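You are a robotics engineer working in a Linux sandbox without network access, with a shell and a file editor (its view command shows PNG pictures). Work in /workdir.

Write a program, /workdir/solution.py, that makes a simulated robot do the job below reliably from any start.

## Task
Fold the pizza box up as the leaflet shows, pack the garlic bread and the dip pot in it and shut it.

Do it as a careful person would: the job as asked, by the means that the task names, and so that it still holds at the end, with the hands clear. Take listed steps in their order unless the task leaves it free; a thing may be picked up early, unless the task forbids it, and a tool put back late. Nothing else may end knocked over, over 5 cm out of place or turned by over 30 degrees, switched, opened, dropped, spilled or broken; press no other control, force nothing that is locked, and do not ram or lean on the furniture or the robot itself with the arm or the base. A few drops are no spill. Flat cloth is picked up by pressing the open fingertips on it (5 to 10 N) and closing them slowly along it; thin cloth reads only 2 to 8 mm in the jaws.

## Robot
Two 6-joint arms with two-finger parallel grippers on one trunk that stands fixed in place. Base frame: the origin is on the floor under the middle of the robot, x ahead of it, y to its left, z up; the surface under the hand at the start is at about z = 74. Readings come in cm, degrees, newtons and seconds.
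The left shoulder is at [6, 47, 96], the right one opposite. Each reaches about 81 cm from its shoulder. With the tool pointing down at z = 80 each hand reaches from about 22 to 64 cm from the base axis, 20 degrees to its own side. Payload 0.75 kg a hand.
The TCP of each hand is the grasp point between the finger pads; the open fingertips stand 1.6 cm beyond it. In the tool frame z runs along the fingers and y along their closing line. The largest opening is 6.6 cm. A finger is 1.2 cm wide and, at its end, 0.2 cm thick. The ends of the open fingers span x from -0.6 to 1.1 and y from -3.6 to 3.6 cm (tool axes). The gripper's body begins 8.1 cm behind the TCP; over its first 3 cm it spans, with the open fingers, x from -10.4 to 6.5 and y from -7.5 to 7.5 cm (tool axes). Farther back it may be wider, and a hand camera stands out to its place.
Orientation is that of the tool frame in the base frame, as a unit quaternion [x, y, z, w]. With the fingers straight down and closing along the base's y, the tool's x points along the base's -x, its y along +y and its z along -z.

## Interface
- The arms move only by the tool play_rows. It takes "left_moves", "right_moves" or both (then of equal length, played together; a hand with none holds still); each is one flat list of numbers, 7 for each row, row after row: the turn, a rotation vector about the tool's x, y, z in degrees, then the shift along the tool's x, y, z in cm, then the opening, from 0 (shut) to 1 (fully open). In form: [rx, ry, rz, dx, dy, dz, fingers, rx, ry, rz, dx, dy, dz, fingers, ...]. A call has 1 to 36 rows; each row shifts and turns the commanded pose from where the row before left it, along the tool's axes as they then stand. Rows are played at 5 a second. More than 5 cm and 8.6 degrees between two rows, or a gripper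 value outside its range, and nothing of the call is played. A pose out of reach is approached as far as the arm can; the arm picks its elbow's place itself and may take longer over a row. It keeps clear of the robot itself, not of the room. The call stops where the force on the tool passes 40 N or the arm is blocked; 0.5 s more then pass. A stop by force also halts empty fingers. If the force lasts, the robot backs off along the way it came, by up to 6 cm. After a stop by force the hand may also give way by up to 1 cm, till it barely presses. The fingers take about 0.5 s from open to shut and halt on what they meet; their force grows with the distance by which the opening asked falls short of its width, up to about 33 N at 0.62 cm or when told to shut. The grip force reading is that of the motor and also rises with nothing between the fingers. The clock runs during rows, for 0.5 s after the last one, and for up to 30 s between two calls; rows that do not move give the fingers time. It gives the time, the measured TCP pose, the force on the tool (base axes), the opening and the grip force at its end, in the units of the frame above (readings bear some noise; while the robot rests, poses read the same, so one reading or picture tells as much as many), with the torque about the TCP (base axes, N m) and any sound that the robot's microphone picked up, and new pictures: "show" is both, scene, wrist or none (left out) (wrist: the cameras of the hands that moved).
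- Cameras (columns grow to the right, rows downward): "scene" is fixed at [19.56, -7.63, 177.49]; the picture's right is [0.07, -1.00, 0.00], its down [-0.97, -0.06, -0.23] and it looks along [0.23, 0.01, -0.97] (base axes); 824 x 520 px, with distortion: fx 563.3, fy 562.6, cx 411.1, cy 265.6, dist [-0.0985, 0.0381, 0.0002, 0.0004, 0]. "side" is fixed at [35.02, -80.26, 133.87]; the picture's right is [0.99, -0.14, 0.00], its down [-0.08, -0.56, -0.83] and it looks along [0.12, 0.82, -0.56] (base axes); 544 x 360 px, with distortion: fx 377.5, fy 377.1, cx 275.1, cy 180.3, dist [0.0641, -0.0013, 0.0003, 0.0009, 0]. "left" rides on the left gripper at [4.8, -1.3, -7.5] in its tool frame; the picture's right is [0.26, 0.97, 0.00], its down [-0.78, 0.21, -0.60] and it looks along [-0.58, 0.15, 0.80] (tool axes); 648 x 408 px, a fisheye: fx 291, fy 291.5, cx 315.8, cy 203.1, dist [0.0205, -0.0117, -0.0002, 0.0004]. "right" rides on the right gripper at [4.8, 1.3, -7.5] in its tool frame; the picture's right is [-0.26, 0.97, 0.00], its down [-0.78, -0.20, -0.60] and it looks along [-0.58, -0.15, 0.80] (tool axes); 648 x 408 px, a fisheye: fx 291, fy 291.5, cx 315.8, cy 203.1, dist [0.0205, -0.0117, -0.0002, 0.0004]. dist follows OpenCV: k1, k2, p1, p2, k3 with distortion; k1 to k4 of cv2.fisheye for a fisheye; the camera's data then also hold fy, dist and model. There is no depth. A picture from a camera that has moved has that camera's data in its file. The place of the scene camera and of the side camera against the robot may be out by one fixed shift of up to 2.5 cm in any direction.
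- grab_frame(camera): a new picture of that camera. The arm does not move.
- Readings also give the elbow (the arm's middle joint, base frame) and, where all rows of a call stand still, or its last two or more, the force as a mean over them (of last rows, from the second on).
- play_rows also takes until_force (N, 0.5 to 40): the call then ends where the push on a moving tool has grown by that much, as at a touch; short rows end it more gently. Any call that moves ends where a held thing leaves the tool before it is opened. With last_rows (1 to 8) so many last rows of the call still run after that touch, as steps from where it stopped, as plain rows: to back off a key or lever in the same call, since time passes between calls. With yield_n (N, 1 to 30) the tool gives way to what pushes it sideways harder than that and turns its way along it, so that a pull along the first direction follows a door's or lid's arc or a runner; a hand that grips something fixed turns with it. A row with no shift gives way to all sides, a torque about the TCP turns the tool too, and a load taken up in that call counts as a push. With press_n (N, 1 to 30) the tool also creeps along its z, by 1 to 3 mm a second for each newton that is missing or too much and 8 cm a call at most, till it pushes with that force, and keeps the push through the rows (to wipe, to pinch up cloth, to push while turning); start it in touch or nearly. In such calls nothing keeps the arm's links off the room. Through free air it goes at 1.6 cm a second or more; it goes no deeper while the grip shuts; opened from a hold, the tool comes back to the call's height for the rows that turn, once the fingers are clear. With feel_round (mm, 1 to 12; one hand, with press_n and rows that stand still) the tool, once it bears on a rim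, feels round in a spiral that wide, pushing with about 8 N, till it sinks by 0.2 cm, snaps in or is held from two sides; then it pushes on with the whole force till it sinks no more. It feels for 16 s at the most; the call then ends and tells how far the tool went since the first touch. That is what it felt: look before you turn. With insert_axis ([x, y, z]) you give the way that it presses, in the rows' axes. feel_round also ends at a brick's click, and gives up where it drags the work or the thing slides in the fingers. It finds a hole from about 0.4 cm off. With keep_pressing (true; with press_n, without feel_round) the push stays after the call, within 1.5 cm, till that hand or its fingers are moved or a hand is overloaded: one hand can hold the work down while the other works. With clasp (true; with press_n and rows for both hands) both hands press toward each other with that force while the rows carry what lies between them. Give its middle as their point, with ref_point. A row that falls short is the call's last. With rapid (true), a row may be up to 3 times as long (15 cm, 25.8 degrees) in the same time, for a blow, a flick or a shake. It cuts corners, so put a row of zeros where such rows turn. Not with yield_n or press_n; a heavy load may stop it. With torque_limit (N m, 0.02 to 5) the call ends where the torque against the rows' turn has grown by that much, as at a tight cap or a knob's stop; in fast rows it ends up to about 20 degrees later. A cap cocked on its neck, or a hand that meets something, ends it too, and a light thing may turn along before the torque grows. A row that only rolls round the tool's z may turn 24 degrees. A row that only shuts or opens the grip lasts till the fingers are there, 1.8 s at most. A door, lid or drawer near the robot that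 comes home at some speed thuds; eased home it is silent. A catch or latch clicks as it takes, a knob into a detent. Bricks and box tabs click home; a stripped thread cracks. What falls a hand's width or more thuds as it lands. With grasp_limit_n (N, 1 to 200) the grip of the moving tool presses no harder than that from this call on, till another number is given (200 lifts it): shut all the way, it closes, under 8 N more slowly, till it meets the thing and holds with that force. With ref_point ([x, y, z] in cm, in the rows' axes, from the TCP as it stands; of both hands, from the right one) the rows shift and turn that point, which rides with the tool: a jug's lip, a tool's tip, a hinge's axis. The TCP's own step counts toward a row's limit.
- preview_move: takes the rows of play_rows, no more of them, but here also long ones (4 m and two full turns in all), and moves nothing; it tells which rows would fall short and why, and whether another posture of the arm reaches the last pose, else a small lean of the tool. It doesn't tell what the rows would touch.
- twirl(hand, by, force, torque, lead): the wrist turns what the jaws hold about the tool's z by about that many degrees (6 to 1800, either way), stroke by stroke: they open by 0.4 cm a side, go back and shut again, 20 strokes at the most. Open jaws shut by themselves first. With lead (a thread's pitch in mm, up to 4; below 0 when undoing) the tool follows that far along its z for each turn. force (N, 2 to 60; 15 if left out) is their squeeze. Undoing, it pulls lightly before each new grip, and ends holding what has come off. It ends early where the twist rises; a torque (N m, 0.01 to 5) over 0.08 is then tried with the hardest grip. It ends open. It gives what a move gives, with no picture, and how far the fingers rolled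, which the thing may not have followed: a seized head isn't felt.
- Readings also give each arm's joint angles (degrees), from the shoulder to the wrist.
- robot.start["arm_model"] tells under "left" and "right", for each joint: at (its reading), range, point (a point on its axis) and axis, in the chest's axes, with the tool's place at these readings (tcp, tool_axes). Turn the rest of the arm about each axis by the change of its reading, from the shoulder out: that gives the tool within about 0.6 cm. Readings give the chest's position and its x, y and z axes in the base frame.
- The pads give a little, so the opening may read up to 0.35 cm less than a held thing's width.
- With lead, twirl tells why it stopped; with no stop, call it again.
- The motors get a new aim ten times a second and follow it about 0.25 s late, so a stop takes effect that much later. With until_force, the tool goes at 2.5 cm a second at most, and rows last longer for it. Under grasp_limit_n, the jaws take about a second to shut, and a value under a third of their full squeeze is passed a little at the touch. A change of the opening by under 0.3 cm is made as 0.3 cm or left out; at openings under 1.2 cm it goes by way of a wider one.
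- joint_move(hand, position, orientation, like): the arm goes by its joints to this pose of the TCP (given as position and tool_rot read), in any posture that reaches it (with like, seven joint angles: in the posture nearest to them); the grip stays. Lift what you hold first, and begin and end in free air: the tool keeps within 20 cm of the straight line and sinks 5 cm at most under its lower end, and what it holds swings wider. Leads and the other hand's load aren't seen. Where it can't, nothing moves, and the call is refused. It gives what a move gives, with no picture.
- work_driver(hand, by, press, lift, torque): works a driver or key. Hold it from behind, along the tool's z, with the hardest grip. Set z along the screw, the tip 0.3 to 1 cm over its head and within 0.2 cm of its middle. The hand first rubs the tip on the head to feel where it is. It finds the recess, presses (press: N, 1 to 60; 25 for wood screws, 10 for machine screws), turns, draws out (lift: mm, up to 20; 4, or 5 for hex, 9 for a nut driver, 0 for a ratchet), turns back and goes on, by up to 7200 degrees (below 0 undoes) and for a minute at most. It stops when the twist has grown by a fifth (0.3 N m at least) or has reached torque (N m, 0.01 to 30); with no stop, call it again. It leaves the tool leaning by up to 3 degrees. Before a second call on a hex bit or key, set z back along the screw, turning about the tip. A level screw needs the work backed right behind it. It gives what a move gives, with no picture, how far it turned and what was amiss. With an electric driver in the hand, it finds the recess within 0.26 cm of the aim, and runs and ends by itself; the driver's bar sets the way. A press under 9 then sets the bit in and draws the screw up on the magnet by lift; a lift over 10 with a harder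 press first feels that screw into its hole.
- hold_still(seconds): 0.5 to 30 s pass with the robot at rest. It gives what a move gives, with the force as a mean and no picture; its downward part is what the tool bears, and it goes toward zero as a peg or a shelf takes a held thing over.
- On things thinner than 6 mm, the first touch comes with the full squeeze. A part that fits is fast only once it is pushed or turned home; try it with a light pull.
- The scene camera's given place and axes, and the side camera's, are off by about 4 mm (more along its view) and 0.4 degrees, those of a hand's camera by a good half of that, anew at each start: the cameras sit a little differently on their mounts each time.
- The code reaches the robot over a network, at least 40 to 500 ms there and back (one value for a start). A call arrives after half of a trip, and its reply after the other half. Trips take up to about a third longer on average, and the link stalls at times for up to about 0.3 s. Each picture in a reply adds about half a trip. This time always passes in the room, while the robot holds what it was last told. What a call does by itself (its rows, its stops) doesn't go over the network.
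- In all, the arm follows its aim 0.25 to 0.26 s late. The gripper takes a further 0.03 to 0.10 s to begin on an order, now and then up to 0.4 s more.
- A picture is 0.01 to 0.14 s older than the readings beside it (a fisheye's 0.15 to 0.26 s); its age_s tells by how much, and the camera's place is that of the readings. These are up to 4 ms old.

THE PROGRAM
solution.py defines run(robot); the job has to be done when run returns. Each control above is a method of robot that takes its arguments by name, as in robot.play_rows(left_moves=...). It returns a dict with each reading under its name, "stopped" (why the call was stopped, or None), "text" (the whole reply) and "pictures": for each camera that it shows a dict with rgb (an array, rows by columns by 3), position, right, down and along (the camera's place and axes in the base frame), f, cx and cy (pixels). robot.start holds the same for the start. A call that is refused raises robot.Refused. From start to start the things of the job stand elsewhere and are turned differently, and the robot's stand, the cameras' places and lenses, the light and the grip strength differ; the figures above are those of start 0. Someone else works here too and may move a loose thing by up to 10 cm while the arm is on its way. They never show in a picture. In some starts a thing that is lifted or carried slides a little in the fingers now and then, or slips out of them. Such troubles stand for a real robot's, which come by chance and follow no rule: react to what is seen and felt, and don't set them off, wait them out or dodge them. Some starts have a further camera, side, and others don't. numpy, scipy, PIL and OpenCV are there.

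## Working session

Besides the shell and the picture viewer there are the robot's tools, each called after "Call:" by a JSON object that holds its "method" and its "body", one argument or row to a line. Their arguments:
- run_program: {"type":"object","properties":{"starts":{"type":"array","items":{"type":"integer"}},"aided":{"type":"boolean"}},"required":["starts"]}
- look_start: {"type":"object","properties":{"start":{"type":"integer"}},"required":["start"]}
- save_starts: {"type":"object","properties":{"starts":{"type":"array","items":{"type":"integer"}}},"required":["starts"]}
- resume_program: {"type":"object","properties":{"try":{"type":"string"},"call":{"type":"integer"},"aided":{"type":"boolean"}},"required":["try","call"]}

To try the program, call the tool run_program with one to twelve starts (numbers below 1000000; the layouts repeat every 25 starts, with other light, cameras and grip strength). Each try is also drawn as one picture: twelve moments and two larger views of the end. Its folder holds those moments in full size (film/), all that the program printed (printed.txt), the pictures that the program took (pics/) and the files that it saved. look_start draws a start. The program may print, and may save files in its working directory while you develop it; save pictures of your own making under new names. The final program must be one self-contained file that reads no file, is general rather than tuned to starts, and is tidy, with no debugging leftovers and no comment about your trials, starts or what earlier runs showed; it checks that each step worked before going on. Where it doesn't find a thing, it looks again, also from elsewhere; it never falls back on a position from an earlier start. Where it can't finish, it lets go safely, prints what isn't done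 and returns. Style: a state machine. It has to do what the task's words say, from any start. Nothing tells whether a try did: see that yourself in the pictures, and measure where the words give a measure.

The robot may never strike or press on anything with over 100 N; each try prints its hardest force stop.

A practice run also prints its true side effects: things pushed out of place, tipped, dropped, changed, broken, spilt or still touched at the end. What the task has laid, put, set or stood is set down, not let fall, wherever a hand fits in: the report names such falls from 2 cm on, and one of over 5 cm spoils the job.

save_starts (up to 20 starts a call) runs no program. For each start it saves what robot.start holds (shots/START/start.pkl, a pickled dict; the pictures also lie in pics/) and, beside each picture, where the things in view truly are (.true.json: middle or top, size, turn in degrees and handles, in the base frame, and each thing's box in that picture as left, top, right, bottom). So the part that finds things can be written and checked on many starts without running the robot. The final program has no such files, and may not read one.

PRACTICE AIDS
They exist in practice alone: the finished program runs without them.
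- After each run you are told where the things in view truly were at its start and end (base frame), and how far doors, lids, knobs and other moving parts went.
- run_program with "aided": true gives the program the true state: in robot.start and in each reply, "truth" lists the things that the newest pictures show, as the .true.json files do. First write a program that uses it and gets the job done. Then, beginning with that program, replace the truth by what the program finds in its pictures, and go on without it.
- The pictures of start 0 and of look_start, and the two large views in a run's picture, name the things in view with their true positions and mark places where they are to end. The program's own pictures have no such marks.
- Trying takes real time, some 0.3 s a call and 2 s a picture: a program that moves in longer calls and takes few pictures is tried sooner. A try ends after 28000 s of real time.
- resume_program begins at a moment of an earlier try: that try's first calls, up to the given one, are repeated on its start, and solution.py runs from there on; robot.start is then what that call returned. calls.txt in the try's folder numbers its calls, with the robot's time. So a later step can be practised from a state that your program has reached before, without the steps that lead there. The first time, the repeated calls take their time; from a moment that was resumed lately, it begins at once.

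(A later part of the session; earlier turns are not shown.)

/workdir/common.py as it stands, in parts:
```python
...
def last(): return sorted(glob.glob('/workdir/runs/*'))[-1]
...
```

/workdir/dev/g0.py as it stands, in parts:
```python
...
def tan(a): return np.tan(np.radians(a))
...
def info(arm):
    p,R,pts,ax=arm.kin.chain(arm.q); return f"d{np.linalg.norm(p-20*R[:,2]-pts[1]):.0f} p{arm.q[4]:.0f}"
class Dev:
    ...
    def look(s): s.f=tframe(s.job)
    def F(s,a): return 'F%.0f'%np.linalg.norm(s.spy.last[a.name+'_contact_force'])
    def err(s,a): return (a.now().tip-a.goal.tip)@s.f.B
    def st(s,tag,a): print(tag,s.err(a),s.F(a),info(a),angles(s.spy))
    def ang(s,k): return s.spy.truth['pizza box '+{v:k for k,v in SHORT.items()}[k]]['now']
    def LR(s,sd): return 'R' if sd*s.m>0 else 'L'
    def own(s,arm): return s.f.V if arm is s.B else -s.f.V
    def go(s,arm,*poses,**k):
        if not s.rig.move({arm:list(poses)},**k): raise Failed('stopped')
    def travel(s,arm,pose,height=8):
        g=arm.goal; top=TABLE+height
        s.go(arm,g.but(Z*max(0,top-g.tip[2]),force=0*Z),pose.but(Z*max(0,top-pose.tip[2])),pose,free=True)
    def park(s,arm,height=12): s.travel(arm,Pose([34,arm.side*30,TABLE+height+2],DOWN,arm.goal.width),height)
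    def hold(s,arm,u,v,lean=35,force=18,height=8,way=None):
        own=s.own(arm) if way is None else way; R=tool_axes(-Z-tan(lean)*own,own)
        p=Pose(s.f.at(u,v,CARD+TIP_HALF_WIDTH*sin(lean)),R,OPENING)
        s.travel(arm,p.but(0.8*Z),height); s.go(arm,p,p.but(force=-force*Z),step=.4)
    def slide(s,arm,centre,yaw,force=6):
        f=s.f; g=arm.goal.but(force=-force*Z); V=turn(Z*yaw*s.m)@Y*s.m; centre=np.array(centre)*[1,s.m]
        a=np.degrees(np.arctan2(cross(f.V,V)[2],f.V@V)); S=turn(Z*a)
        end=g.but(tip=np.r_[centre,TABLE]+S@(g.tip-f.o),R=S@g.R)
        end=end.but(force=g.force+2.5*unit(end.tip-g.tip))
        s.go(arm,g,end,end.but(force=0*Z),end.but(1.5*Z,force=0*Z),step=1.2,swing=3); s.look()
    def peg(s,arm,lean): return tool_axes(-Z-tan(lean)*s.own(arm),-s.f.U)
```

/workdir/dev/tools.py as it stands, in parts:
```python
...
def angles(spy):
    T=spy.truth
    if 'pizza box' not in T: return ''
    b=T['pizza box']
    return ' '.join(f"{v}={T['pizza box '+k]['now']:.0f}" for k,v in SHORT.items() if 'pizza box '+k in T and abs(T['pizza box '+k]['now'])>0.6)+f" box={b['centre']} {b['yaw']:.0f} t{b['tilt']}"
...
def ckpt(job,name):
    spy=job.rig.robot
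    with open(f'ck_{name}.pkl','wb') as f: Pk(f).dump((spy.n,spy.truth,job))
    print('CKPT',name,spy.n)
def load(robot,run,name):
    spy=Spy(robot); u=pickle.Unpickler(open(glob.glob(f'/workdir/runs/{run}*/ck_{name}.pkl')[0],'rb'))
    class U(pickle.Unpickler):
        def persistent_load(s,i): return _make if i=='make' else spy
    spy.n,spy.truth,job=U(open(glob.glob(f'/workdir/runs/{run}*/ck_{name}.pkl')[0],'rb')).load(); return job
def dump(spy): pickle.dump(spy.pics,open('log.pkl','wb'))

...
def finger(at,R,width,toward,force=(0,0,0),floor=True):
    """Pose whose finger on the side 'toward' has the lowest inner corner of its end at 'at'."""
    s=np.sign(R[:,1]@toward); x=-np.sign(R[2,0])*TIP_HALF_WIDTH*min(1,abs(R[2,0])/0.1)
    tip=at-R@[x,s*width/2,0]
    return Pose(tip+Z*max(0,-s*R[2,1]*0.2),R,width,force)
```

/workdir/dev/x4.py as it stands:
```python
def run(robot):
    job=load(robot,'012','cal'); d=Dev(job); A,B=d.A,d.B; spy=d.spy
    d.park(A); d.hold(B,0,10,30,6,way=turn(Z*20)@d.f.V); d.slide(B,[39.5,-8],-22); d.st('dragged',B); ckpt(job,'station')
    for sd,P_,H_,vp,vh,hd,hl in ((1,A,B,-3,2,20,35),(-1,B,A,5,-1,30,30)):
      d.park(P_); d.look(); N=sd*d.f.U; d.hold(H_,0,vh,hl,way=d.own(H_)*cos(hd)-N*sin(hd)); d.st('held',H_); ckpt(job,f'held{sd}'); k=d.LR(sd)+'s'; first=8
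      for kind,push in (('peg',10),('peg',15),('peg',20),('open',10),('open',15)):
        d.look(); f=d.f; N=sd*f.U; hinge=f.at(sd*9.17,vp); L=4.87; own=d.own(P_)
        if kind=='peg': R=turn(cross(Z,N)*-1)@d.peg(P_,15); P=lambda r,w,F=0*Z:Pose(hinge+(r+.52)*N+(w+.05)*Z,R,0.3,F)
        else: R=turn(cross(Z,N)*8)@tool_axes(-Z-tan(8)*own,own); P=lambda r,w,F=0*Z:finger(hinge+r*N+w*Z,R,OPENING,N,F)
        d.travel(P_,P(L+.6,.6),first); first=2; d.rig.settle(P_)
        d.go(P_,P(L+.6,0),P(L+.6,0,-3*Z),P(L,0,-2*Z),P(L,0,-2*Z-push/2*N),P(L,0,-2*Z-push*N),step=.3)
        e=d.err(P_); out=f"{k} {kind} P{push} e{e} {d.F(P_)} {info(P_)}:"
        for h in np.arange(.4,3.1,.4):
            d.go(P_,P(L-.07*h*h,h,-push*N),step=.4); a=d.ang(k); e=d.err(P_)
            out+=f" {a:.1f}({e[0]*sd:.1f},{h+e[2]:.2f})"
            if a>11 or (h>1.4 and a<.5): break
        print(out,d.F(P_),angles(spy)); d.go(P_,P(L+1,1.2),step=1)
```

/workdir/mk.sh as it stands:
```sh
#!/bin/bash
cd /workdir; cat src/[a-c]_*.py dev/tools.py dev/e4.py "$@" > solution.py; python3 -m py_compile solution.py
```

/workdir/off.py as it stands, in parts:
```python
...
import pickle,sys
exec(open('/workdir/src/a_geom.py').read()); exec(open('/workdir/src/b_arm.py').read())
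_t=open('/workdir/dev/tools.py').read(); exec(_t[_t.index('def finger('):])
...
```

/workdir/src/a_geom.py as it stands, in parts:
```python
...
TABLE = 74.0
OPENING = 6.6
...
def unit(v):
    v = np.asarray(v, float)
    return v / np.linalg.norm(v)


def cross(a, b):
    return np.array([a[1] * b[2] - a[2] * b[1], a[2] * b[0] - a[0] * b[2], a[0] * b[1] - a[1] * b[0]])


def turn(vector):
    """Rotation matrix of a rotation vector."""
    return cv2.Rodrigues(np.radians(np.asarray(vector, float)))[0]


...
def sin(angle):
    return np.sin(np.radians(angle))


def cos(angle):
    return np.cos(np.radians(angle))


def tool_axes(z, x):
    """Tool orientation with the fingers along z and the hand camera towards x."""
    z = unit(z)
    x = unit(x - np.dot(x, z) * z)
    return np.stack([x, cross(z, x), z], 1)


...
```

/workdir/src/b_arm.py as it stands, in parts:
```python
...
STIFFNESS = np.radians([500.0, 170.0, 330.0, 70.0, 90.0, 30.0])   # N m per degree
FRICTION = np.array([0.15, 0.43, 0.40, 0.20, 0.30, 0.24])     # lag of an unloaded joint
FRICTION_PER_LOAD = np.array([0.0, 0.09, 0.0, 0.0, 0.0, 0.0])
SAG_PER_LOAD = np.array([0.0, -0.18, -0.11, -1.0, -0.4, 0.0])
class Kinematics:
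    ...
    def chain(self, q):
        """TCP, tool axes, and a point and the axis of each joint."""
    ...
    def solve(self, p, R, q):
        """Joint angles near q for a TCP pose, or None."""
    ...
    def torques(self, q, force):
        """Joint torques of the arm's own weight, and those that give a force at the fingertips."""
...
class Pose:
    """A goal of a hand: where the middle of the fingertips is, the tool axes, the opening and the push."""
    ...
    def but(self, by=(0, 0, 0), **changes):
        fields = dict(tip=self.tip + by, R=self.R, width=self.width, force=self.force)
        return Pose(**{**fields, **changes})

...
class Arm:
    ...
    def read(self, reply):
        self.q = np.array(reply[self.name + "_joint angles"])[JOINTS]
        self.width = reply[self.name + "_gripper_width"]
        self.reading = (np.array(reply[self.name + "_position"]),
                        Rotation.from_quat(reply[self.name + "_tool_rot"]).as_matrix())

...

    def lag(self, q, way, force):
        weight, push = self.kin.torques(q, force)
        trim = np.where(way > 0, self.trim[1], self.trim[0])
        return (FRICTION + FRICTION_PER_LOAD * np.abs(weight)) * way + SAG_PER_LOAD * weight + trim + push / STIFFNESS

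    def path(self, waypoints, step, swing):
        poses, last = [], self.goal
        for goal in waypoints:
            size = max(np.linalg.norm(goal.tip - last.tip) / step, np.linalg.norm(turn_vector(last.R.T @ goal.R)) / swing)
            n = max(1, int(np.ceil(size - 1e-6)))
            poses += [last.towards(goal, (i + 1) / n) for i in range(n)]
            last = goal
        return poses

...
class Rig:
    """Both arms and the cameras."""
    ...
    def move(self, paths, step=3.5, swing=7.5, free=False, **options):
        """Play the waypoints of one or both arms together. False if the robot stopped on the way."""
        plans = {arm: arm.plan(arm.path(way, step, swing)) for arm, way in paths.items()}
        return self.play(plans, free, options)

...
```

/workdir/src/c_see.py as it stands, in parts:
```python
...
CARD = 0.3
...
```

Call:
{"method": "resume_program", "body": {
  "try": "012_start1",
  "call": 19,
  "aided": true
}}

```text
start 1: the program crashed; ended at 40 s after 12 calls; force stops 1, the hardest at 40 N; side effects: pizza box is still touched; picture: runs/032_start1/film.png
truly, at the start (base frame, cm): pizza box middle [38.6, -1.4, 74.1], turned 7.0 degrees; garlic bread middle [56.6, 39.3, 75.2], turned 115.0 degrees; pizza box inside top [38.5, -1.2, 74.3], turned 7.0 degrees; dip pot middle [41.4, -38.5, 75.1], turned 73.0 degrees; pizza box back wall middle [37.0, 10.6, 74.1], turned to -0.0 degrees (shut 90.0, open 0.0); pizza box left back ear middle [25.5, 9.0, 74.1], turned to 0.0 degrees (shut 90.0, open 0.0); pizza box lid middle [35.5, 22.1, 74.1], turned to 0.0 degrees (shut 90.0, open 0.0); pizza box left lid wing middle [24.9, 21.1, 74.1], turned to 0.0 degrees (shut 90.0, open 0.0); pizza box right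 back ear middle [48.5, 12.1, 74.1], turned to 0.0 degrees (shut 90.0, open 0.0); pizza box left side middle [27.0, -2.9, 74.1], turned to 0.0 degrees (shut 90.0, open 0.0); pizza box left front ear middle [28.7, -15.1, 74.1], turned to -0.0 degrees (shut 90.0, open 0.0); pizza box right lid wing middle [46.0, 23.8, 74.1], turned to 0.0 degrees (shut 90.0, open 0.0); pizza box front wall middle [40.1, -13.4, 74.1], turned to -0.0 degrees (shut 90.0, open 0.0); pizza box wall top middle [40.5, -16.2, 74.1], turned to -0.0 degrees (shut 90.0, open 0.0); pizza box inner wall middle [40.9, -18.9, 74.1], turned to 0.0 degrees (shut 90.0, open 0.0); pizza box right side middle [50.1, 0.1, 74.1], turned to 0.0 degrees (shut 90.0, open 0.0)
truly, at the end (base frame, cm): pizza box middle [42.9, -9.0, 74.1], turned -2.0 degrees; garlic bread middle [56.6, 39.3, 75.2], turned 115.0 degrees; pizza box inside top [42.9, -8.8, 74.3], turned -2.0 degrees; dip pot middle [41.4, -38.5, 75.1], turned 73.0 degrees; pizza box right side middle [54.5, -9.4, 74.2], turned to 0.7 degrees (shut 90.0, open 0.0); pizza box right front ear middle [54.0, -21.7, 74.2], turned to 0.0 degrees (shut 90.0, open 0.0); pizza box back wall middle [43.3, 3.1, 74.1], turned to 0.0 degrees (shut 90.0, open 0.0); pizza box left side middle [31.3, -8.5, 74.2], turned to 0.0 degrees (shut 90.0, open 0.0); pizza box front wall middle [42.4, -21.1, 74.2], turned to 0.0 degrees (shut 90.0, open 0.0); pizza box left back ear middle [31.8, 3.5, 74.2], turned to 0.0 degrees (shut 90.0, open 0.0); pizza box right back ear middle [54.9, 2.6, 74.2], turned to 0.1 degrees (shut 90.0, open 0.0); pizza box wall top middle [42.3, -23.9, 74.2], turned to 0.0 degrees (shut 90.0, open 0.0); leaflet middle [73.7, -5.4, 87.3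], turned -82.0 degrees; pizza box left front ear middle [30.8, -20.8, 74.2], turned to 0.0 degrees (shut 90.0, open 0.0); pizza box inner wall middle [42.2, -26.6, 74.2], turned to 0.0 degrees (shut 90.0, open 0.0); pizza box lid middle [43.8, 14.7, 74.2], turned to -0.0 degrees (shut 90.0, open 0.0)
truly, parts that move: pizza box back wall turns from 90 (shut) to 0 (open) degrees: -0 at the start, -0 to -0 on the way, 0 at the end; pizza box left back ear turns from 90 (shut) to 0 (open) degrees: 0 at the start, 0 to 0 on the way, 0 at the end; pizza box lid turns from 90 (shut) to 0 (open) degrees: 0 at the start, 0 to 0 on the way, -0 at the end; pizza box left lid wing turns from 90 (shut) to 0 (open) degrees: 0 at the start, 0 to 0 on the way, 0 at the end; pizza box right back ear turns from 90 (shut) to 0 (open) degrees: 0 at the start, 0 to 0.1 on the way, 0.1 at the end; pizza box left side turns from 90 (shut) to 0 (open) degrees: 0 at the start, 0 to 0 on the way, 0 at the end; pizza box left front ear turns from 90 (shut) to 0 (open) degrees: -0 at the start, -0 to -0 on the way, 0 at the end; pizza box right lid wing turns from 90 (shut) to 0 (open) degrees: 0 at the start, 0 to 0 on the way, 0 at the end
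dragged [-0.12  0.12 -0.17] F17 d51 p42  box=[42.9, -8.9, 74.2] -2 t0
CKPT station 23
held [-0.04 -0.17 -0.18] F36 d54 p29  box=[42.9, -8.9, 74.1] -2 t0
CKPT held1 26
   TEXT 31 stops so far: 1, the hardest at 40 N
   TEXT 31 stopped in row 7 (right hand): the force on the tool passed its limit at 40 N (the readings are from after the stop); the commanded pose is now the measured one
stopped: stopped in row 7 (right hand): the force on the tool passed its limit at 40 N (the readings are from after the stop); the commanded pose is now the measured one
Traceback (most recent call last):
  File "solution.py", line 648, in run
    d.go(P_,P(L+.6,0),P(L+.6,0,-3*Z),P(L,0,-2*Z),P(L,0,-2*Z-push/2*N),P(L,0,-2*Z-push*N),step=.3)
    ~~~~^^^^^^^^^^^^^^^^^^^^^^^^^^^^^^^^^^^^^^^^^^^^^^^^^^^^^^^^^^^^^^^^^^^^^^^^^^^^^^^^^^^^^^^^^
  File "solution.py", line 622, in go
    if not s.rig.move({arm:list(poses)},**k): raise Failed('stopped')
                                              ^^^^^^^^^^^^^^^^^^^^^^^
<run_path>.Failed: stopped
```

```bash
cd /workdir && python3 - <<'E'
s=open('src/b_arm.py').read()
old=s[s.index("    def lag(self, q, way, force):"):s.index("    def path(self")]
new='''    def lag(self, q, way, force):
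        """How far the command must lead. Under a hard push friction is left out: it would trip the force stop."""
        weight, push = self.kin.torques(q, force)
        friction = (FRICTION + FRICTION_PER_LOAD * np.abs(weight)) * way + (self.trim[1] - self.trim[0]) * way / 2
        share = np.clip((12 - np.linalg.norm(force)) / 6, 0, 1)
        return share * friction + SAG_PER_LOAD * weight + self.trim.mean(0) + push / STIFFNESS

'''
open('src/b_arm.py','w').write(s.replace(old,new))
s=open('dev/g0.py').read()
old=s[s.index("    def slide(s"):s.index("    def peg(s")]
new='''    def pred(s,a):
        p,R,pts,ax=a.kin.chain(a.q); w,_=a.kin.torques(a.q,0*Z); J=np.c_[np.cross(ax,p-pts)/100,ax]
        return -np.linalg.solve(J,STIFFNESS*(a.sent-a.q-SAG_PER_LOAD*w-a.trim.mean(0)))[:3].round(0),np.round(s.spy.last[a.name+'_contact_force'])
    def slide(s,centre,yaw,vA=-4,vB=22,force=5,height=6):
        f=s.f; V=turn(Z*yaw*s.m)@Y*s.m; centre=np.r_[np.array(centre)*[1,s.m],TABLE]
        a=np.degrees(np.arctan2(cross(f.V,V)[2],f.V@V)); down={}; path={}; up={}
        for arm,v in ((s.A,vA),(s.B,vB)):
            def at(t,F):
                p=f.o+t*(centre-f.o)+turn(Z*a*t)@(v*f.V)+CARD*Z; r=(p-[6,47*arm.side,0])*[1,1,0]
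                return Pose(p,tool_axes(-Z+tan(np.clip(np.linalg.norm(r)-46,0,22)*1.5)*unit(r),-X-.5*unit(r)),0.3,F)
            p=at(0,0*Z); g=arm.goal; down[arm]=[g.but(Z*max(0,TABLE+height-g.tip[2]),force=0*Z),p.but(Z*height),p.but(.8*Z)]
            n=int(max(np.linalg.norm(centre-f.o)+abs(a)*.4,2)/1.5)+1
            path[arm]=[p,p.but(force=-force*Z)]+[at(t,-force*Z) for t in np.linspace(0,1,n+1)[1:]]+[at(1,0*Z),at(1,0*Z).but(1.5*Z)]
        s.rig.move(down,free=True); s.rig.move(path,step=2); s.look()
'''
open('dev/g0.py','w').write(s.replace(old,new))
s=open('dev/x4.py').read()
s=s.replace("d.park(A); d.hold(B,0,10,30,6,way=turn(Z*20)@d.f.V); d.slide(B,[39.5,-8],-22);","d.slide([39.5,-8],-22);")
s=s.replace("hl,way=","hl,22,way=").replace("d.st('held',H_);","d.st('held',H_); print(*d.pred(H_));").replace("{info(P_)}:","{d.pred(P_)[0]}{d.pred(P_)[1]} {info(P_)}:")
s=s.replace("(('peg',10),('peg',15),('peg',20),('open',10),('open',15))","(('peg',13),('peg',18),('open',13),('open',18))")
open('dev/x4.py','w').write(s)
E
./mk.sh dev/g0.py dev/x4.py
```

```text
(no output)
```

Call:
{"method": "resume_program", "body": {
  "try": "012_start1",
  "call": 19,
  "aided": true
}}

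```text
start 1: the program ran to its end; ended at 144 s after 98 calls; force stops 0; side effects: pizza box is still touched; picture: runs/033_start1/film.png
truly, at the start (base frame, cm): pizza box middle [38.6, -1.4, 74.1], turned 7.0 degrees; garlic bread middle [56.6, 39.3, 75.2], turned 115.0 degrees; pizza box inside top [38.5, -1.2, 74.3], turned 7.0 degrees; dip pot middle [41.4, -38.5, 75.1], turned 73.0 degrees; pizza box back wall middle [37.0, 10.6, 74.1], turned to -0.0 degrees (shut 90.0, open 0.0); pizza box left back ear middle [25.5, 9.0, 74.1], turned to 0.0 degrees (shut 90.0, open 0.0); pizza box lid middle [35.5, 22.1, 74.1], turned to 0.0 degrees (shut 90.0, open 0.0); pizza box left lid wing middle [24.9, 21.1, 74.1], turned to 0.0 degrees (shut 90.0, open 0.0); pizza box right back ear middle [48.5, 12.1, 74.1], turned to 0.0 degrees (shut 90.0, open 0.0); pizza box left side middle [27.0, -2.9, 74.1], turned to 0.0 degrees (shut 90.0, open 0.0); pizza box left front ear middle [28.7, -15.1, 74.1], turned to -0.0 degrees (shut 90.0, open 0.0); pizza box right lid wing middle [46.0, 23.8, 74.1], turned to 0.0 degrees (shut 90.0, open 0.0); pizza box front wall middle [40.1, -13.4, 74.1], turned to -0.0 degrees (shut 90.0, open 0.0); pizza box wall top middle [40.5, -16.2, 74.1], turned to -0.0 degrees (shut 90.0, open 0.0); pizza box inner wall middle [40.9, -18.9, 74.1], turned to 0.0 degrees (shut 90.0, open 0.0); pizza box right side middle [50.1, 0.1, 74.1], turned to 0.0 degrees (shut 90.0, open 0.0)
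truly, at the end (base frame, cm): pizza box middle [39.6, -6.5, 74.1], turned -20.0 degrees; garlic bread middle [56.6, 39.3, 75.2], turned 115.0 degrees; pizza box inside top [39.6, -6.3, 74.3], turned -20.0 degrees; dip pot middle [41.4, -38.5, 75.1], turned 73.0 degrees; pizza box left side middle [28.6, -2.5, 74.2], turned to 0.2 degrees (shut 90.0, open 0.0); pizza box left back ear middle [32.7, 8.8, 74.2], turned to 0.0 degrees (shut 90.0, open 0.0); pizza box front wall middle [35.5, -17.9, 74.2], turned to 0.0 degrees (shut 90.0, open 0.0); pizza box right side middle [50.5, -10.4, 74.2], turned to 0.0 degrees (shut 90.0, open 0.0); pizza box wall top middle [34.6, -20.5, 74.2], turned to -0.0 degrees (shut 90.0, open 0.0); pizza box back wall middle [43.7, 5.0, 74.1], turned to 0.0 degrees (shut 90.0, open 0.0); pizza box left front ear middle [24.5, -14.1, 74.2], turned to 0.0 degrees (shut 90.0, open 0.0); pizza box right front ear middle [46.4, -21.9, 74.2], turned to 0.0 degrees (shut 90.0, open 0.0); pizza box inner wall middle [33.6, -23.1, 74.2], turned to -0.0 degrees (shut 90.0, open 0.0); pizza box right back ear middle [54.6, 1.0, 74.2], turned to 0.1 degrees (shut 90.0, open 0.0); pizza box left lid wing middle [37.7, 19.8, 74.2], turned to 0.1 degrees (shut 90.0, open 0.0); pizza box lid middle [47.6, 15.9, 74.1], turned to -0.0 degrees (shut 90.0, open 0.0)
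truly, parts that move: pizza box back wall turns from 90 (shut) to 0 (open) degrees: -0 at the start, -0 to -0 on the way, 0 at the end; pizza box left back ear turns from 90 (shut) to 0 (open) degrees: 0 at the start, 0 to 0 on the way, 0 at the end; pizza box lid turns from 90 (shut) to 0 (open) degrees: 0 at the start, 0 to 0 on the way, -0 at the end; pizza box left lid wing turns from 90 (shut) to 0 (open) degrees: 0 at the start, 0 to 0.1 on the way, 0.1 at the end; pizza box right back ear turns from 90 (shut) to 0 (open) degrees: 0 at the start, 0 to 0.1 on the way, 0.1 at the end; pizza box left side turns from 90 (shut) to 0 (open) degrees: 0 at the start, 0 to 12.4 on the way, 0.2 at the end; pizza box left front ear turns from 90 (shut) to 0 (open) degrees: -0 at the start, -0 to -0 on the way, 0 at the end; pizza box right lid wing turns from 90 (shut) to 0 (open) degrees: 0 at the start, 0 to 0 on the way, 0 at the end
dragged [ 0.09 -0.12  0.14] F9 d50 p44  box=[40.2, -6.8, 74.2] -12 t0
CKPT station 21
held [ 0.05 -0.   -0.11] F26 d52 p30  box=[40.2, -6.8, 74.1] -12 t0
[ 4. -4. 20.] [ 11. -12.  21.]
CKPT held1 24
Rs peg P13 e[ 0.02 -0.09  0.07] F27 [  2. -15.   3.][25.  9.  2.] d55 p54: 0.0(-0.1,0.03) 0.0(-0.2,0.00) 0.3(-0.2,0.09) 3.4(-0.2,0.37) 5.5(-0.2,0.68) 0.5(-1.4,0.47) 0.5(-1.4,0.96) F26  box=[39.9, -6.8, 74.1] -14 t0
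Rs peg P18 e[-0.02 -0.13  0.01] F30 [39.  1.  3.][28. 10.  2.] d54 p53: 0.1(-0.2,-0.01) 0.1(-0.3,0.07) 0.1(-0.3,0.01) 3.0(-0.3,0.29) 4.8(-0.2,0.56) 8.3(-0.2,0.93) -0.0(-1.8,0.90) F23  box=[39.4, -6.8, 74.1] -15 t0
Rs open P13 e[-0.06  0.03  0.04] F31 [43. 13.  2.][27. 14.  3.] d56 p66: 0.0(-0.1,0.04) 0.0(-0.1,0.09) 3.1(-0.1,0.34) 6.1(-0.1,0.63) 7.3(-0.1,0.83) 0.2(-1.4,0.80) F27  box=[39.2, -6.8, 74.1] -16 t0
Rs open P18 e[-0.14 -0.38  0.01] F16 [-16. -36.   4.][16.  2.  1.] d55 p65: 1.2(-0.3,0.18) 1.2(-0.3,0.18) 1.2(-0.3,0.13) 2.2(-0.2,0.33) 5.2(-0.2,0.53) 10.1(-0.2,0.96) 12.8(-0.2,1.25) F36 Rs=13 box=[38.8, -6.8, 74.1] -18 t0
held [-0.26 -0.18 -0.02] F28 d46 p40  box=[38.7, -5.9, 74.1] -18 t0
[-15.  -7.  25.] [-8. -6. 26.]
CKPT held-1 75
Ls peg P13 e[-0.01  0.01 -0.12] F17 [-13.  -1.   1.][-11.  13.  -1.] d45 p39: 0.4(-0.2,-0.08) 0.9(-0.0,-0.09) 3.9(-0.1,0.18) 0.9(-0.8,1.26) 0.9(-1.0,1.67) 0.9(-0.9,1.90) 0.9(-0.9,2.26) F10 Ls=1 box=[39.0, -6.1, 74.1] -19 t0
Ls peg P18 e[ 0.23 -0.11  0.03] F21 [-20.  -1.   1.][-14.  16.   1.] d46 p39: 2.1(-0.3,0.08) 2.3(-0.3,0.07) 3.9(-0.3,0.23) 0.3(-1.1,1.34) F7  box=[39.4, -6.4, 74.1] -19 t0
Ls open P13 e[-0.09  0.05 -0.2 ] F17 [-15.   2.   1.][-12.  12.  -2.] d48 p41: 0.8(0.1,-0.20) 1.1(0.1,-0.11) 2.2(0.1,-0.04) 4.9(0.3,0.11) 7.9(0.3,0.39) 12.4(0.3,0.75) F17 Ls=12 box=[39.4, -6.4, 74.1] -19 t0
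Ls open P18 e[-0.03  0.19 -0.1 ] F26 [-27.  18.   2.][-16.  21.   1.] d48 p41: 0.5(-0.0,-0.05) 1.7(0.0,0.02) 3.7(-0.0,0.26) 5.7(0.0,0.42) 0.2(-1.2,1.96) F7  box=[39.6, -6.5, 74.1] -20 t0
```

```bash
cd /workdir && cat > dev/x5.py <<'E'
def run(robot):
    job=load(robot,'033','held-1'); d=Dev(job); A,B=d.A,d.B; spy=d.spy; sd=-1; k='Ls'; P_=B; first=8
    for tilt,lean in ((8,8),(18,8),(0,8)):
      for press in (2,10):
       out=f"t{tilt} N{press}"
       for push in (8,12,16):
        d.look(); f=d.f; N=sd*f.U; hinge=f.at(sd*9.17,4); L=4.87; own=d.own(P_)
        R=turn(cross(Z,N)*tilt)@tool_axes(-Z-tan(lean)*own,own); P=lambda r,w,F=0*Z:finger(hinge+r*N+w*Z,R,OPENING,N,F)
        d.travel(P_,P(L+.6,.6),first); first=1.5
        d.go(P_,P(L+.6,0),P(L+.6,0,-2*Z),P(L,0,-Z),P(L,0,-Z-4*N),P(L,0,-2*Z-4*N),P(L,0,-press*Z-4*N),P(L,0,-press*Z-4*N),P(L,0,-press*Z-push*N),step=.3)
        e=d.err(P_); o=f" | P{push} z{e[2]:.2f} {d.F(P_)}"; best=0; off=0
        hs=[.15,.3,.45,.6,.75,.9]
        for it in range(8):
            d.go(P_,*[P(L-.07*h*h,h,-push*N) for h in hs],step=.4); a=d.ang(k); e=d.err(P_); h=hs[-1]
            if a>best: best=a; off=h+e[2]-L*sin(a)
            if a>11.5 or (h>1.4 and a<best-1) or h>2.8: break
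            hs=[h+.15,h+.3]
        out+=o+f" {best:.1f}{'*' if a>11.5 else ''} o{off:.2f}"; d.go(P_,P(L+1,1.2),step=1)
       print(out,angles(spy)[-24:])
    d.park(B)
    for place in ('card','table'):
      p=Pose(d.f.at(0,-4,CARD) if place=='card' else [42,-34+4,74],tool_axes(-Z,-d.f.V),6.6)
      d.travel(A,p.but(Z),3); d.go(A,p,p.but(force=-20*Z),step=.4); out=f"{place} {d.err(A)} {d.F(A)}"
      for g in (3,5,7,9,12,15):
        d.go(A,*[A.goal.but(width=3)]*4,grasp_limit_n=g); out+=f" {g}:{A.width}"
        if A.width<4: break
      print(out); g=A.goal.but(width=A.width,force=0*Z); d.go(A,g,g.but(Z),g.but(2*Z,width=6.6))
E
./mk.sh dev/g0.py dev/x5.py
```

```text
(no output)
```

Call:
{"method": "resume_program", "body": {
  "try": "033_start1",
  "call": 75,
  "aided": true
}}

```text
start 1: the program ran to its end; ended at 345 s after 178 calls; force stops 0; side effects: none; picture: runs/034_start1/film.png
truly, at the start (base frame, cm): pizza box middle [38.6, -1.4, 74.1], turned 7.0 degrees; garlic bread middle [56.6, 39.3, 75.2], turned 115.0 degrees; pizza box inside top [38.5, -1.2, 74.3], turned 7.0 degrees; dip pot middle [41.4, -38.5, 75.1], turned 73.0 degrees; pizza box back wall middle [37.0, 10.6, 74.1], turned to -0.0 degrees (shut 90.0, open 0.0); pizza box left back ear middle [25.5, 9.0, 74.1], turned to 0.0 degrees (shut 90.0, open 0.0); pizza box lid middle [35.5, 22.1, 74.1], turned to 0.0 degrees (shut 90.0, open 0.0); pizza box left lid wing middle [24.9, 21.1, 74.1], turned to 0.0 degrees (shut 90.0, open 0.0); pizza box right back ear middle [48.5, 12.1, 74.1], turned to 0.0 degrees (shut 90.0, open 0.0); pizza box left side middle [27.0, -2.9, 74.1], turned to 0.0 degrees (shut 90.0, open 0.0); pizza box left front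 ear middle [28.7, -15.1, 74.1], turned to -0.0 degrees (shut 90.0, open 0.0); pizza box right lid wing middle [46.0, 23.8, 74.1], turned to 0.0 degrees (shut 90.0, open 0.0); pizza box front wall middle [40.1, -13.4, 74.1], turned to -0.0 degrees (shut 90.0, open 0.0); pizza box wall top middle [40.5, -16.2, 74.1], turned to -0.0 degrees (shut 90.0, open 0.0); pizza box inner wall middle [40.9, -18.9, 74.1], turned to 0.0 degrees (shut 90.0, open 0.0); pizza box right side middle [50.1, 0.1, 74.1], turned to 0.0 degrees (shut 90.0, open 0.0)
truly, at the end (base frame, cm): pizza box middle [39.1, -6.3, 74.2], turned -20.0 degrees; garlic bread middle [56.6, 39.3, 75.2], turned 115.0 degrees; pizza box inside top [39.1, -6.1, 74.3], turned -20.0 degrees; dip pot middle [41.4, -38.5, 75.1], turned 73.0 degrees; pizza box right front ear middle [45.9, -21.7, 74.2], turned to 0.1 degrees (shut 90.0, open 0.0); pizza box inner wall middle [33.2, -22.9, 74.2], turned to -0.0 degrees (shut 90.0, open 0.0); pizza box wall top middle [34.1, -20.3, 74.2], turned to -0.0 degrees (shut 90.0, open 0.0); pizza box front wall middle [35.0, -17.7, 74.2], turned to 0.0 degrees (shut 90.0, open 0.0); pizza box left lid wing middle [37.1, 20.0, 74.2], turned to 0.1 degrees (shut 90.0, open 0.0); pizza box right side middle [50.0, -10.1, 74.2], turned to 0.0 degrees (shut 90.0, open 0.0); pizza box lid flap middle [50.7, 26.6, 74.2], turned to 0.0 degrees (shut 90.0, open 0.0); pizza box left front ear middle [24.0, -13.9, 74.2], turned to 0.1 degrees (shut 90.0, open 0.0); pizza box lid middle [47.0, 16.1, 74.2], turned to -0.0 degrees (shut 90.0, open 0.0); pizza box left back ear middle [32.2, 9.0, 74.2], turned to 0.0 degrees (shut 90.0, open 0.0); pizza box left side middle [28.1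, -2.4, 74.2], turned to 0.0 degrees (shut 90.0, open 0.0); pizza box back wall middle [43.1, 5.2, 74.2], turned to 0.0 degrees (shut 90.0, open 0.0)
truly, parts that move: pizza box back wall turns from 90 (shut) to 0 (open) degrees: -0 at the start, -0 to -0 on the way, 0 at the end; pizza box left back ear turns from 90 (shut) to 0 (open) degrees: 0 at the start, 0 to 0 on the way, 0 at the end; pizza box lid turns from 90 (shut) to 0 (open) degrees: 0 at the start, 0 to 0 on the way, -0 at the end; pizza box left lid wing turns from 90 (shut) to 0 (open) degrees: 0 at the start, 0 to 0.1 on the way, 0.1 at the end; pizza box right back ear turns from 90 (shut) to 0 (open) degrees: 0 at the start, 0 to 0.1 on the way, 0.1 at the end; pizza box left side turns from 90 (shut) to 0 (open) degrees: 0 at the start, 0 to 11.8 on the way, 0 at the end; pizza box left front ear turns from 90 (shut) to 0 (open) degrees: -0 at the start, -0 to 0.1 on the way, 0.1 at the end; pizza box right lid wing turns from 90 (shut) to 0 (open) degrees: 0 at the start, 0 to 0 on the way, 0 at the end
t8 N2 | P8 z-0.07 F15 0.4 o0.95 | P12 z-0.18 F12 2.6 o-0.11 | P16 z-0.17 F8 11.8* o-0.24 39.1, -6.1, 74.1] -19 t0
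t8 N10 | P8 z-0.25 F18 7.3 o-0.24 | P12 z-0.21 F12 7.7 o-0.24 | P16 z-0.29 F13 11.3 o-0.28 39.2, -6.1, 74.1] -19 t0
t18 N2 | P8 z-0.13 F23 4.3 o-0.12 | P12 z-0.08 F16 1.8 o-0.17 | P16 z-0.23 F10 8.2 o-0.23 39.3, -6.2, 74.1] -19 t0
t18 N10 | P8 z-0.24 F8 5.0 o-0.24 | P12 z-0.25 F10 7.3 o-0.27 | P16 z-0.25 F19 8.4 o-0.18 39.4, -6.2, 74.1] -19 t0
t0 N2 | P8 z0.20 F10 0.0 o0.00 | P12 z0.21 F8 0.0 o0.00 | P16 z0.18 F15 0.0 o0.00 39.4, -6.2, 74.1] -19 t0
t0 N10 | P8 z0.07 F12 0.0 o0.00 | P12 z0.07 F9 0.0 o0.00 | P16 z0.07 F12 0.0 o0.00 39.4, -6.2, 74.1] -19 t0
card [-0.12 -0.51  0.04] F31 3:6.6 5:6.6 7:6.56 9:6.48 12:4.92 15:3.12
table [-0.01 -0.16 -0.07] F25 3:6.52 5:6.48 7:6.48 9:6.48 12:6.16 15:5.6
```

```bash
cd /workdir && cat > dev/x6.py <<'E'
def run(robot):
    job=load(robot,'033','held-1'); d=Dev(job); A,B=d.A,d.B; spy=d.spy
    for sd,P_,H_,vp,vh,hd,hl in ((-1,B,A,4,-1,30,30),(1,A,B,-3,1,20,35)):
     if sd>0:
      d.slide([38,-9],-24,force=10); d.st('slid',B); d.park(P_); d.look(); N=sd*d.f.U; d.hold(H_,sd*1.5,vh,hl,22,way=d.own(H_)*cos(hd)-N*sin(hd)); d.st('held',H_); ckpt(job,'held1')
     k=d.LR(sd)+'s'; first=8
     for kind in ('open','peg'):
      for press in (3,8):
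       out=f"{k} {kind} N{press}"
       for push in (16,20,24):
        d.look(); f=d.f; N=sd*f.U; hinge=f.at(sd*9.17,vp); L=4.87; own=d.own(P_)
        if kind=='peg': R=turn(cross(Z,N)*-1)@d.peg(P_,15); P=lambda r,w,F=0*Z:Pose(hinge+(r+.52)*N+(w+.05)*Z,R,0.3,F)
        else: R=turn(cross(Z,N)*8)@tool_axes(-Z-tan(8)*own,own); P=lambda r,w,F=0*Z:finger(hinge+r*N+w*Z,R,OPENING,N,F)
        d.travel(P_,P(L+.6,.6),first); first=1.5
        d.go(P_,P(L+.6,0),P(L+.6,0,-2*Z),P(L,0,-Z),P(L,0,-Z-5*N),P(L,0,-press*Z-8*N),P(L,0,-press*Z-push*N),step=.3)
        e=d.err(P_); hinge=hinge+N*e[0]*sd+f.V*e[1]; d.go(P_,P(L,0,-press*Z-push*N)); e2=d.err(P_)
        o=f" | P{push} {e[0]*sd:.1f} z{e2[2]:.2f} {d.F(P_)}"; best=0; off=0
        hs=np.arange(.2,1.3,.2)
        for it in range(8):
            d.go(P_,*[P(L-.05*h*h,h,-push*N) for h in hs],step=.4); a=d.ang(k); e=d.err(P_); h=hs[-1]
            if a>best: best=a; off=h+e[2]-L*sin(a); F=d.F(P_)
            if a>11.5 or (h>1.4 and a<best-1) or h>3.2: break
            hs=[h+.15,h+.3]
        out+=o+f" {best:.1f}{'*' if a>11.5 else ''} h{h:.1f} o{off:.2f} {F}"; d.go(P_,P(L+1,1.2),step=1)
       print(out,info(P_),angles(spy)[-24:])
E
./mk.sh dev/g0.py dev/x6.py
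```

```text
(no output)
```

Call:
{"method": "resume_program", "body": {
  "try": "033_start1",
  "call": 75,
  "aided": true
}}

```text
start 1: the program crashed; ended at 111 s after 11 calls; force stops 0; side effects: pizza box is still touched; picture: runs/035_start1/film.png
truly, at the start (base frame, cm): pizza box middle [38.6, -1.4, 74.1], turned 7.0 degrees; garlic bread middle [56.6, 39.3, 75.2], turned 115.0 degrees; pizza box inside top [38.5, -1.2, 74.3], turned 7.0 degrees; dip pot middle [41.4, -38.5, 75.1], turned 73.0 degrees; pizza box back wall middle [37.0, 10.6, 74.1], turned to -0.0 degrees (shut 90.0, open 0.0); pizza box left back ear middle [25.5, 9.0, 74.1], turned to 0.0 degrees (shut 90.0, open 0.0); pizza box lid middle [35.5, 22.1, 74.1], turned to 0.0 degrees (shut 90.0, open 0.0); pizza box left lid wing middle [24.9, 21.1, 74.1], turned to 0.0 degrees (shut 90.0, open 0.0); pizza box right back ear middle [48.5, 12.1, 74.1], turned to 0.0 degrees (shut 90.0, open 0.0); pizza box left side middle [27.0, -2.9, 74.1], turned to 0.0 degrees (shut 90.0, open 0.0); pizza box left front ear middle [28.7, -15.1, 74.1], turned to -0.0 degrees (shut 90.0, open 0.0); pizza box right lid wing middle [46.0, 23.8, 74.1], turned to 0.0 degrees (shut 90.0, open 0.0); pizza box front wall middle [40.1, -13.4, 74.1], turned to -0.0 degrees (shut 90.0, open 0.0); pizza box wall top middle [40.5, -16.2, 74.1], turned to -0.0 degrees (shut 90.0, open 0.0); pizza box inner wall middle [40.9, -18.9, 74.1], turned to 0.0 degrees (shut 90.0, open 0.0); pizza box right side middle [50.1, 0.1, 74.1], turned to 0.0 degrees (shut 90.0, open 0.0)
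truly, at the end (base frame, cm): pizza box middle [38.9, -6.0, 74.1], turned -19.0 degrees; garlic bread middle [56.6, 39.3, 75.2], turned 115.0 degrees; pizza box inside top [39.0, -5.9, 74.3], turned -19.0 degrees; dip pot middle [41.4, -38.5, 75.1], turned 73.0 degrees; pizza box left side middle [27.9, -2.3, 74.1], turned to 0.0 degrees (shut 90.0, open 0.0); pizza box front wall middle [35.1, -17.5, 74.2], turned to 0.0 degrees (shut 90.0, open 0.0); pizza box left back ear middle [31.8, 9.1, 74.2], turned to 0.0 degrees (shut 90.0, open 0.0); pizza box right side middle [49.9, -9.7, 74.2], turned to 0.0 degrees (shut 90.0, open 0.0); pizza box wall top middle [34.2, -20.2, 74.2], turned to -0.0 degrees (shut 90.0, open 0.0); pizza box back wall middle [42.8, 5.5, 74.2], turned to 0.0 degrees (shut 90.0, open 0.0); pizza box left front ear middle [24.0, -13.9, 74.2], turned to 0.0 degrees (shut 90.0, open 0.0); pizza box right front ear middle [46.0, -21.3, 74.2], turned to 0.0 degrees (shut 90.0, open 0.0); pizza box inner wall middle [33.3, -22.8, 74.2], turned to -0.0 degrees (shut 90.0, open 0.0); pizza box right back ear middle [53.8, 1.7, 74.2], turned to 0.2 degrees (shut 90.0, open 0.0); pizza box left lid wing middle [36.5, 20.2, 74.2], turned to 0.1 degrees (shut 90.0, open 0.0); pizza box lid middle [46.5, 16.5, 74.2], turned to -0.0 degrees (shut 90.0, open 0.0)
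truly, parts that move: pizza box back wall turns from 90 (shut) to 0 (open) degrees: -0 at the start, -0 to -0 on the way, 0 at the end; pizza box left back ear turns from 90 (shut) to 0 (open) degrees: 0 at the start, 0 to 0 on the way, 0 at the end; pizza box lid turns from 90 (shut) to 0 (open) degrees: 0 at the start, 0 to 0 on the way, -0 at the end; pizza box left lid wing turns from 90 (shut) to 0 (open) degrees: 0 at the start, 0 to 0.1 on the way, 0.1 at the end; pizza box right back ear turns from 90 (shut) to 0 (open) degrees: 0 at the start, 0 to 0.2 on the way, 0.2 at the end; pizza box left side turns from 90 (shut) to 0 (open) degrees: 0 at the start, 0 to 0 on the way, 0 at the end; pizza box left front ear turns from 90 (shut) to 0 (open) degrees: -0 at the start, -0 to -0 on the way, 0 at the end; pizza box right lid wing turns from 90 (shut) to 0 (open) degrees: 0 at the start, 0 to 0 on the way, 0 at the end
Traceback (most recent call last):
  File "solution.py", line 671, in run
    out+=o+f" {best:.1f}{'*' if a>11.5 else ''} h{h:.1f} o{off:.2f} {F}"; d.go(P_,P(L+1,1.2),step=1)
                                                                     ^
UnboundLocalError: cannot access local variable 'F' where it is not associated with a value
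```

```bash
cd /workdir && sed -i 's/best=0; off=0$/best=0; off=0; F=""/' dev/x6.py && ./mk.sh dev/g0.py dev/x6.py
```

```text
(no output)
```

Call:
{"method": "resume_program", "body": {
  "try": "033_start1",
  "call": 75,
  "aided": true
}}

```text
start 1: the program ran to its end; ended at 380 s after 220 calls; force stops 0; side effects: pizza box is still touched; picture: runs/036_start1/film.png
truly, at the start (base frame, cm): pizza box middle [38.6, -1.4, 74.1], turned 7.0 degrees; garlic bread middle [56.6, 39.3, 75.2], turned 115.0 degrees; pizza box inside top [38.5, -1.2, 74.3], turned 7.0 degrees; dip pot middle [41.4, -38.5, 75.1], turned 73.0 degrees; pizza box back wall middle [37.0, 10.6, 74.1], turned to -0.0 degrees (shut 90.0, open 0.0); pizza box left back ear middle [25.5, 9.0, 74.1], turned to 0.0 degrees (shut 90.0, open 0.0); pizza box lid middle [35.5, 22.1, 74.1], turned to 0.0 degrees (shut 90.0, open 0.0); pizza box left lid wing middle [24.9, 21.1, 74.1], turned to 0.0 degrees (shut 90.0, open 0.0); pizza box right back ear middle [48.5, 12.1, 74.1], turned to 0.0 degrees (shut 90.0, open 0.0); pizza box left side middle [27.0, -2.9, 74.1], turned to 0.0 degrees (shut 90.0, open 0.0); pizza box left front ear middle [28.7, -15.1, 74.1], turned to -0.0 degrees (shut 90.0, open 0.0); pizza box right lid wing middle [46.0, 23.8, 74.1], turned to 0.0 degrees (shut 90.0, open 0.0); pizza box front wall middle [40.1, -13.4, 74.1], turned to -0.0 degrees (shut 90.0, open 0.0); pizza box wall top middle [40.5, -16.2, 74.1], turned to -0.0 degrees (shut 90.0, open 0.0); pizza box inner wall middle [40.9, -18.9, 74.1], turned to 0.0 degrees (shut 90.0, open 0.0); pizza box right side middle [50.1, 0.1, 74.1], turned to 0.0 degrees (shut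 90.0, open 0.0)
truly, at the end (base frame, cm): pizza box middle [36.4, -7.7, 74.1], turned -37.0 degrees; garlic bread middle [56.6, 39.3, 75.2], turned 115.0 degrees; pizza box inside top [36.5, -7.5, 74.3], turned -37.0 degrees; dip pot middle [41.4, -38.5, 75.1], turned 73.0 degrees; pizza box right side middle [45.7, -14.7, 74.2], turned to 0.1 degrees (shut 90.0, open 0.0); pizza box right front ear middle [38.3, -24.4, 74.2], turned to 0.1 degrees (shut 90.0, open 0.0); pizza box back wall middle [43.7, 2.0, 74.1], turned to 0.0 degrees (shut 90.0, open 0.0); pizza box front wall middle [29.1, -17.3, 74.2], turned to 0.0 degrees (shut 90.0, open 0.0); pizza box left side middle [27.1, -0.7, 74.2], turned to 0.0 degrees (shut 90.0, open 0.0); pizza box right back ear middle [52.9, -5.1, 74.2], turned to 0.1 degrees (shut 90.0, open 0.0); pizza box wall top middle [27.4, -19.6, 74.2], turned to -0.0 degrees (shut 90.0, open 0.0); pizza box left back ear middle [34.4, 9.0, 74.2], turned to 0.1 degrees (shut 90.0, open 0.0); pizza box inner wall middle [25.7, -21.8, 74.2], turned to -0.0 degrees (shut 90.0, open 0.0); pizza box left front ear middle [19.8, -10.4, 74.2], turned to 0.0 degrees (shut 90.0, open 0.0); pizza box lid middle [50.7, 11.2, 74.2], turned to -0.0 degrees (shut 90.0, open 0.0); pizza box right lid wing middle [59.4, 5.1, 74.2], turned to 0.0 degrees (shut 90.0, open 0.0)
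truly, parts that move: pizza box back wall turns from 90 (shut) to 0 (open) degrees: -0 at the start, -0 to -0 on the way, 0 at the end; pizza box left back ear turns from 90 (shut) to 0 (open) degrees: 0 at the start, 0 to 0.1 on the way, 0.1 at the end; pizza box lid turns from 90 (shut) to 0 (open) degrees: 0 at the start, 0 to 0 on the way, -0 at the end; pizza box left lid wing turns from 90 (shut) to 0 (open) degrees: 0 at the start, 0 to 0.1 on the way, 0.1 at the end; pizza box right back ear turns from 90 (shut) to 0 (open) degrees: 0 at the start, 0 to 0.1 on the way, 0.1 at the end; pizza box left side turns from 90 (shut) to 0 (open) degrees: 0 at the start, 0 to 14.9 on the way, 0 at the end; pizza box left front ear turns from 90 (shut) to 0 (open) degrees: -0 at the start, -0 to 0.1 on the way, 0 at the end; pizza box right lid wing turns from 90 (shut) to 0 (open) degrees: 0 at the start, 0 to 0 on the way, 0 at the end
Ls open N3 | P16 -0.2 z0.19 F7 0.0 h3.3 o0.00  | P20 -0.2 z0.48 F7 0.5 h3.3 o1.32 F8 | P24 -0.3 z0.21 F35 12.0* h2.1 o-0.16 F19 d49 p44 40.2, -6.9, 74.1] -20 t0
Ls open N8 | P16 0.0 z-0.14 F16 11.2 h2.7 o-0.17 F17 | P20 0.1 z-0.20 F8 12.9* h2.4 o-0.14 F17 | P24 0.0 z0.10 F34 14.9* h2.4 o0.03 F19 d49 p45 40.3, -6.9, 74.1] -21 t0
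Ls peg N3 | P16 0.1 z-0.10 F6 8.6 h2.1 o-0.18 F14 | P20 0.2 z-0.21 F8 11.0 h2.4 o-0.18 F18 | P24 -0.1 z-0.15 F36 12.6* h2.4 o-0.18 F23 d47 p44 40.8, -7.3, 74.1] -21 t0
Ls peg N8 | P16 0.2 z-0.16 F12 7.6 h2.1 o-0.13 F15 | P20 0.2 z-0.15 F19 11.8* h2.4 o-0.13 F17 | P24 0.1 z-0.17 F20 12.5* h2.4 o-0.08 F22 d47 p44 40.9, -7.3, 74.1] -21 t0
slid [ 0.02 -0.01 -0.11] F18 d50 p45  box=[38.5, -8.2, 74.2] -23 t0
held [-0.16 -0.08 -0.14] F32 d56 p42  box=[38.5, -8.2, 74.1] -23 t0
CKPT held1 192
Rs open N3 | P16 -0.1 z0.05 F30 8.9 h2.7 o0.17 F27 | P20 -0.1 z0.03 F26 12.5* h2.7 o0.11 F33 | P24 -0.2 z0.02 F31 12.1* h2.4 o0.07 F33 d50 p56 37.3, -8.0, 74.1] -29 t0
Rs open N8 | P16 0.0 z0.04 F14 7.8 h2.1 o0.12 F28 | P20 0.0 z0.00 F16 11.1 h2.4 o0.13 F31 | P24 -0.1 z0.03 F23 10.7 h2.4 o0.10 F32 d49 p52 36.7, -7.9, 74.1] -33 t0
Rs peg N3 | P16 -0.0 z-0.00 F20 7.4 h2.1 o0.12 F28 | P20 -0.0 z-0.00 F29 6.9 h2.1 o0.17 F26 | P24 -0.0 z-0.03 F31 6.8 h2.1 o0.15 F28 d45 p35 36.5, -7.7, 74.1] -36 t0
Rs peg N8 | P16 -0.0 z-0.08 F24 6.4 h1.8 o0.07 F26 | P20 0.0 z0.00 F12 8.7 h2.4 o0.19 F24 | P24 -0.0 z0.01 F28 7.5 h2.1 o0.15 F27 d44 p34 36.4, -7.7, 74.1] -37 t0
```

```bash
cd /workdir && cat >> dev/tools.py <<'E'

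LOG=[]; _play=Rig.play
def _logged(s,plans,free,options):
    r=_play(s,plans,free,options); l=s.robot.last
    for a in plans: LOG.append(dict(n=s.robot.n,name=a.name,q=a.q,aim=a.aim,sent=a.sent,F=np.array(l[a.name+'_contact_force']),T=np.array(l[a.name+'_torque']),ask=a.goal.force,way=a.way,trim=a.trim.copy(),free=free,read=a.reading,cmd=a.command))
    return r
Rig.play=_logged
def dumplog(): pickle.dump(LOG,open('arm.pkl','wb'))
E
python3 - <<'E'
s=open('/workdir/dev/x6.py').read()
s=s.replace("(1,A,B,-3,1,20,35)","(1,A,B,1,2,20,35)").replace("(-1,B,A,4,-1,30,30)","(-1,B,A,4,0,30,30)").replace("for press in (3,8)","for press in (8,)").replace("(16,20,24)","(20,24,24)")+"    dumplog()\n"
open('/workdir/dev/x6.py','w').write(s)
E
./mk.sh dev/g0.py dev/x6.py
```

```text
(no output)
```

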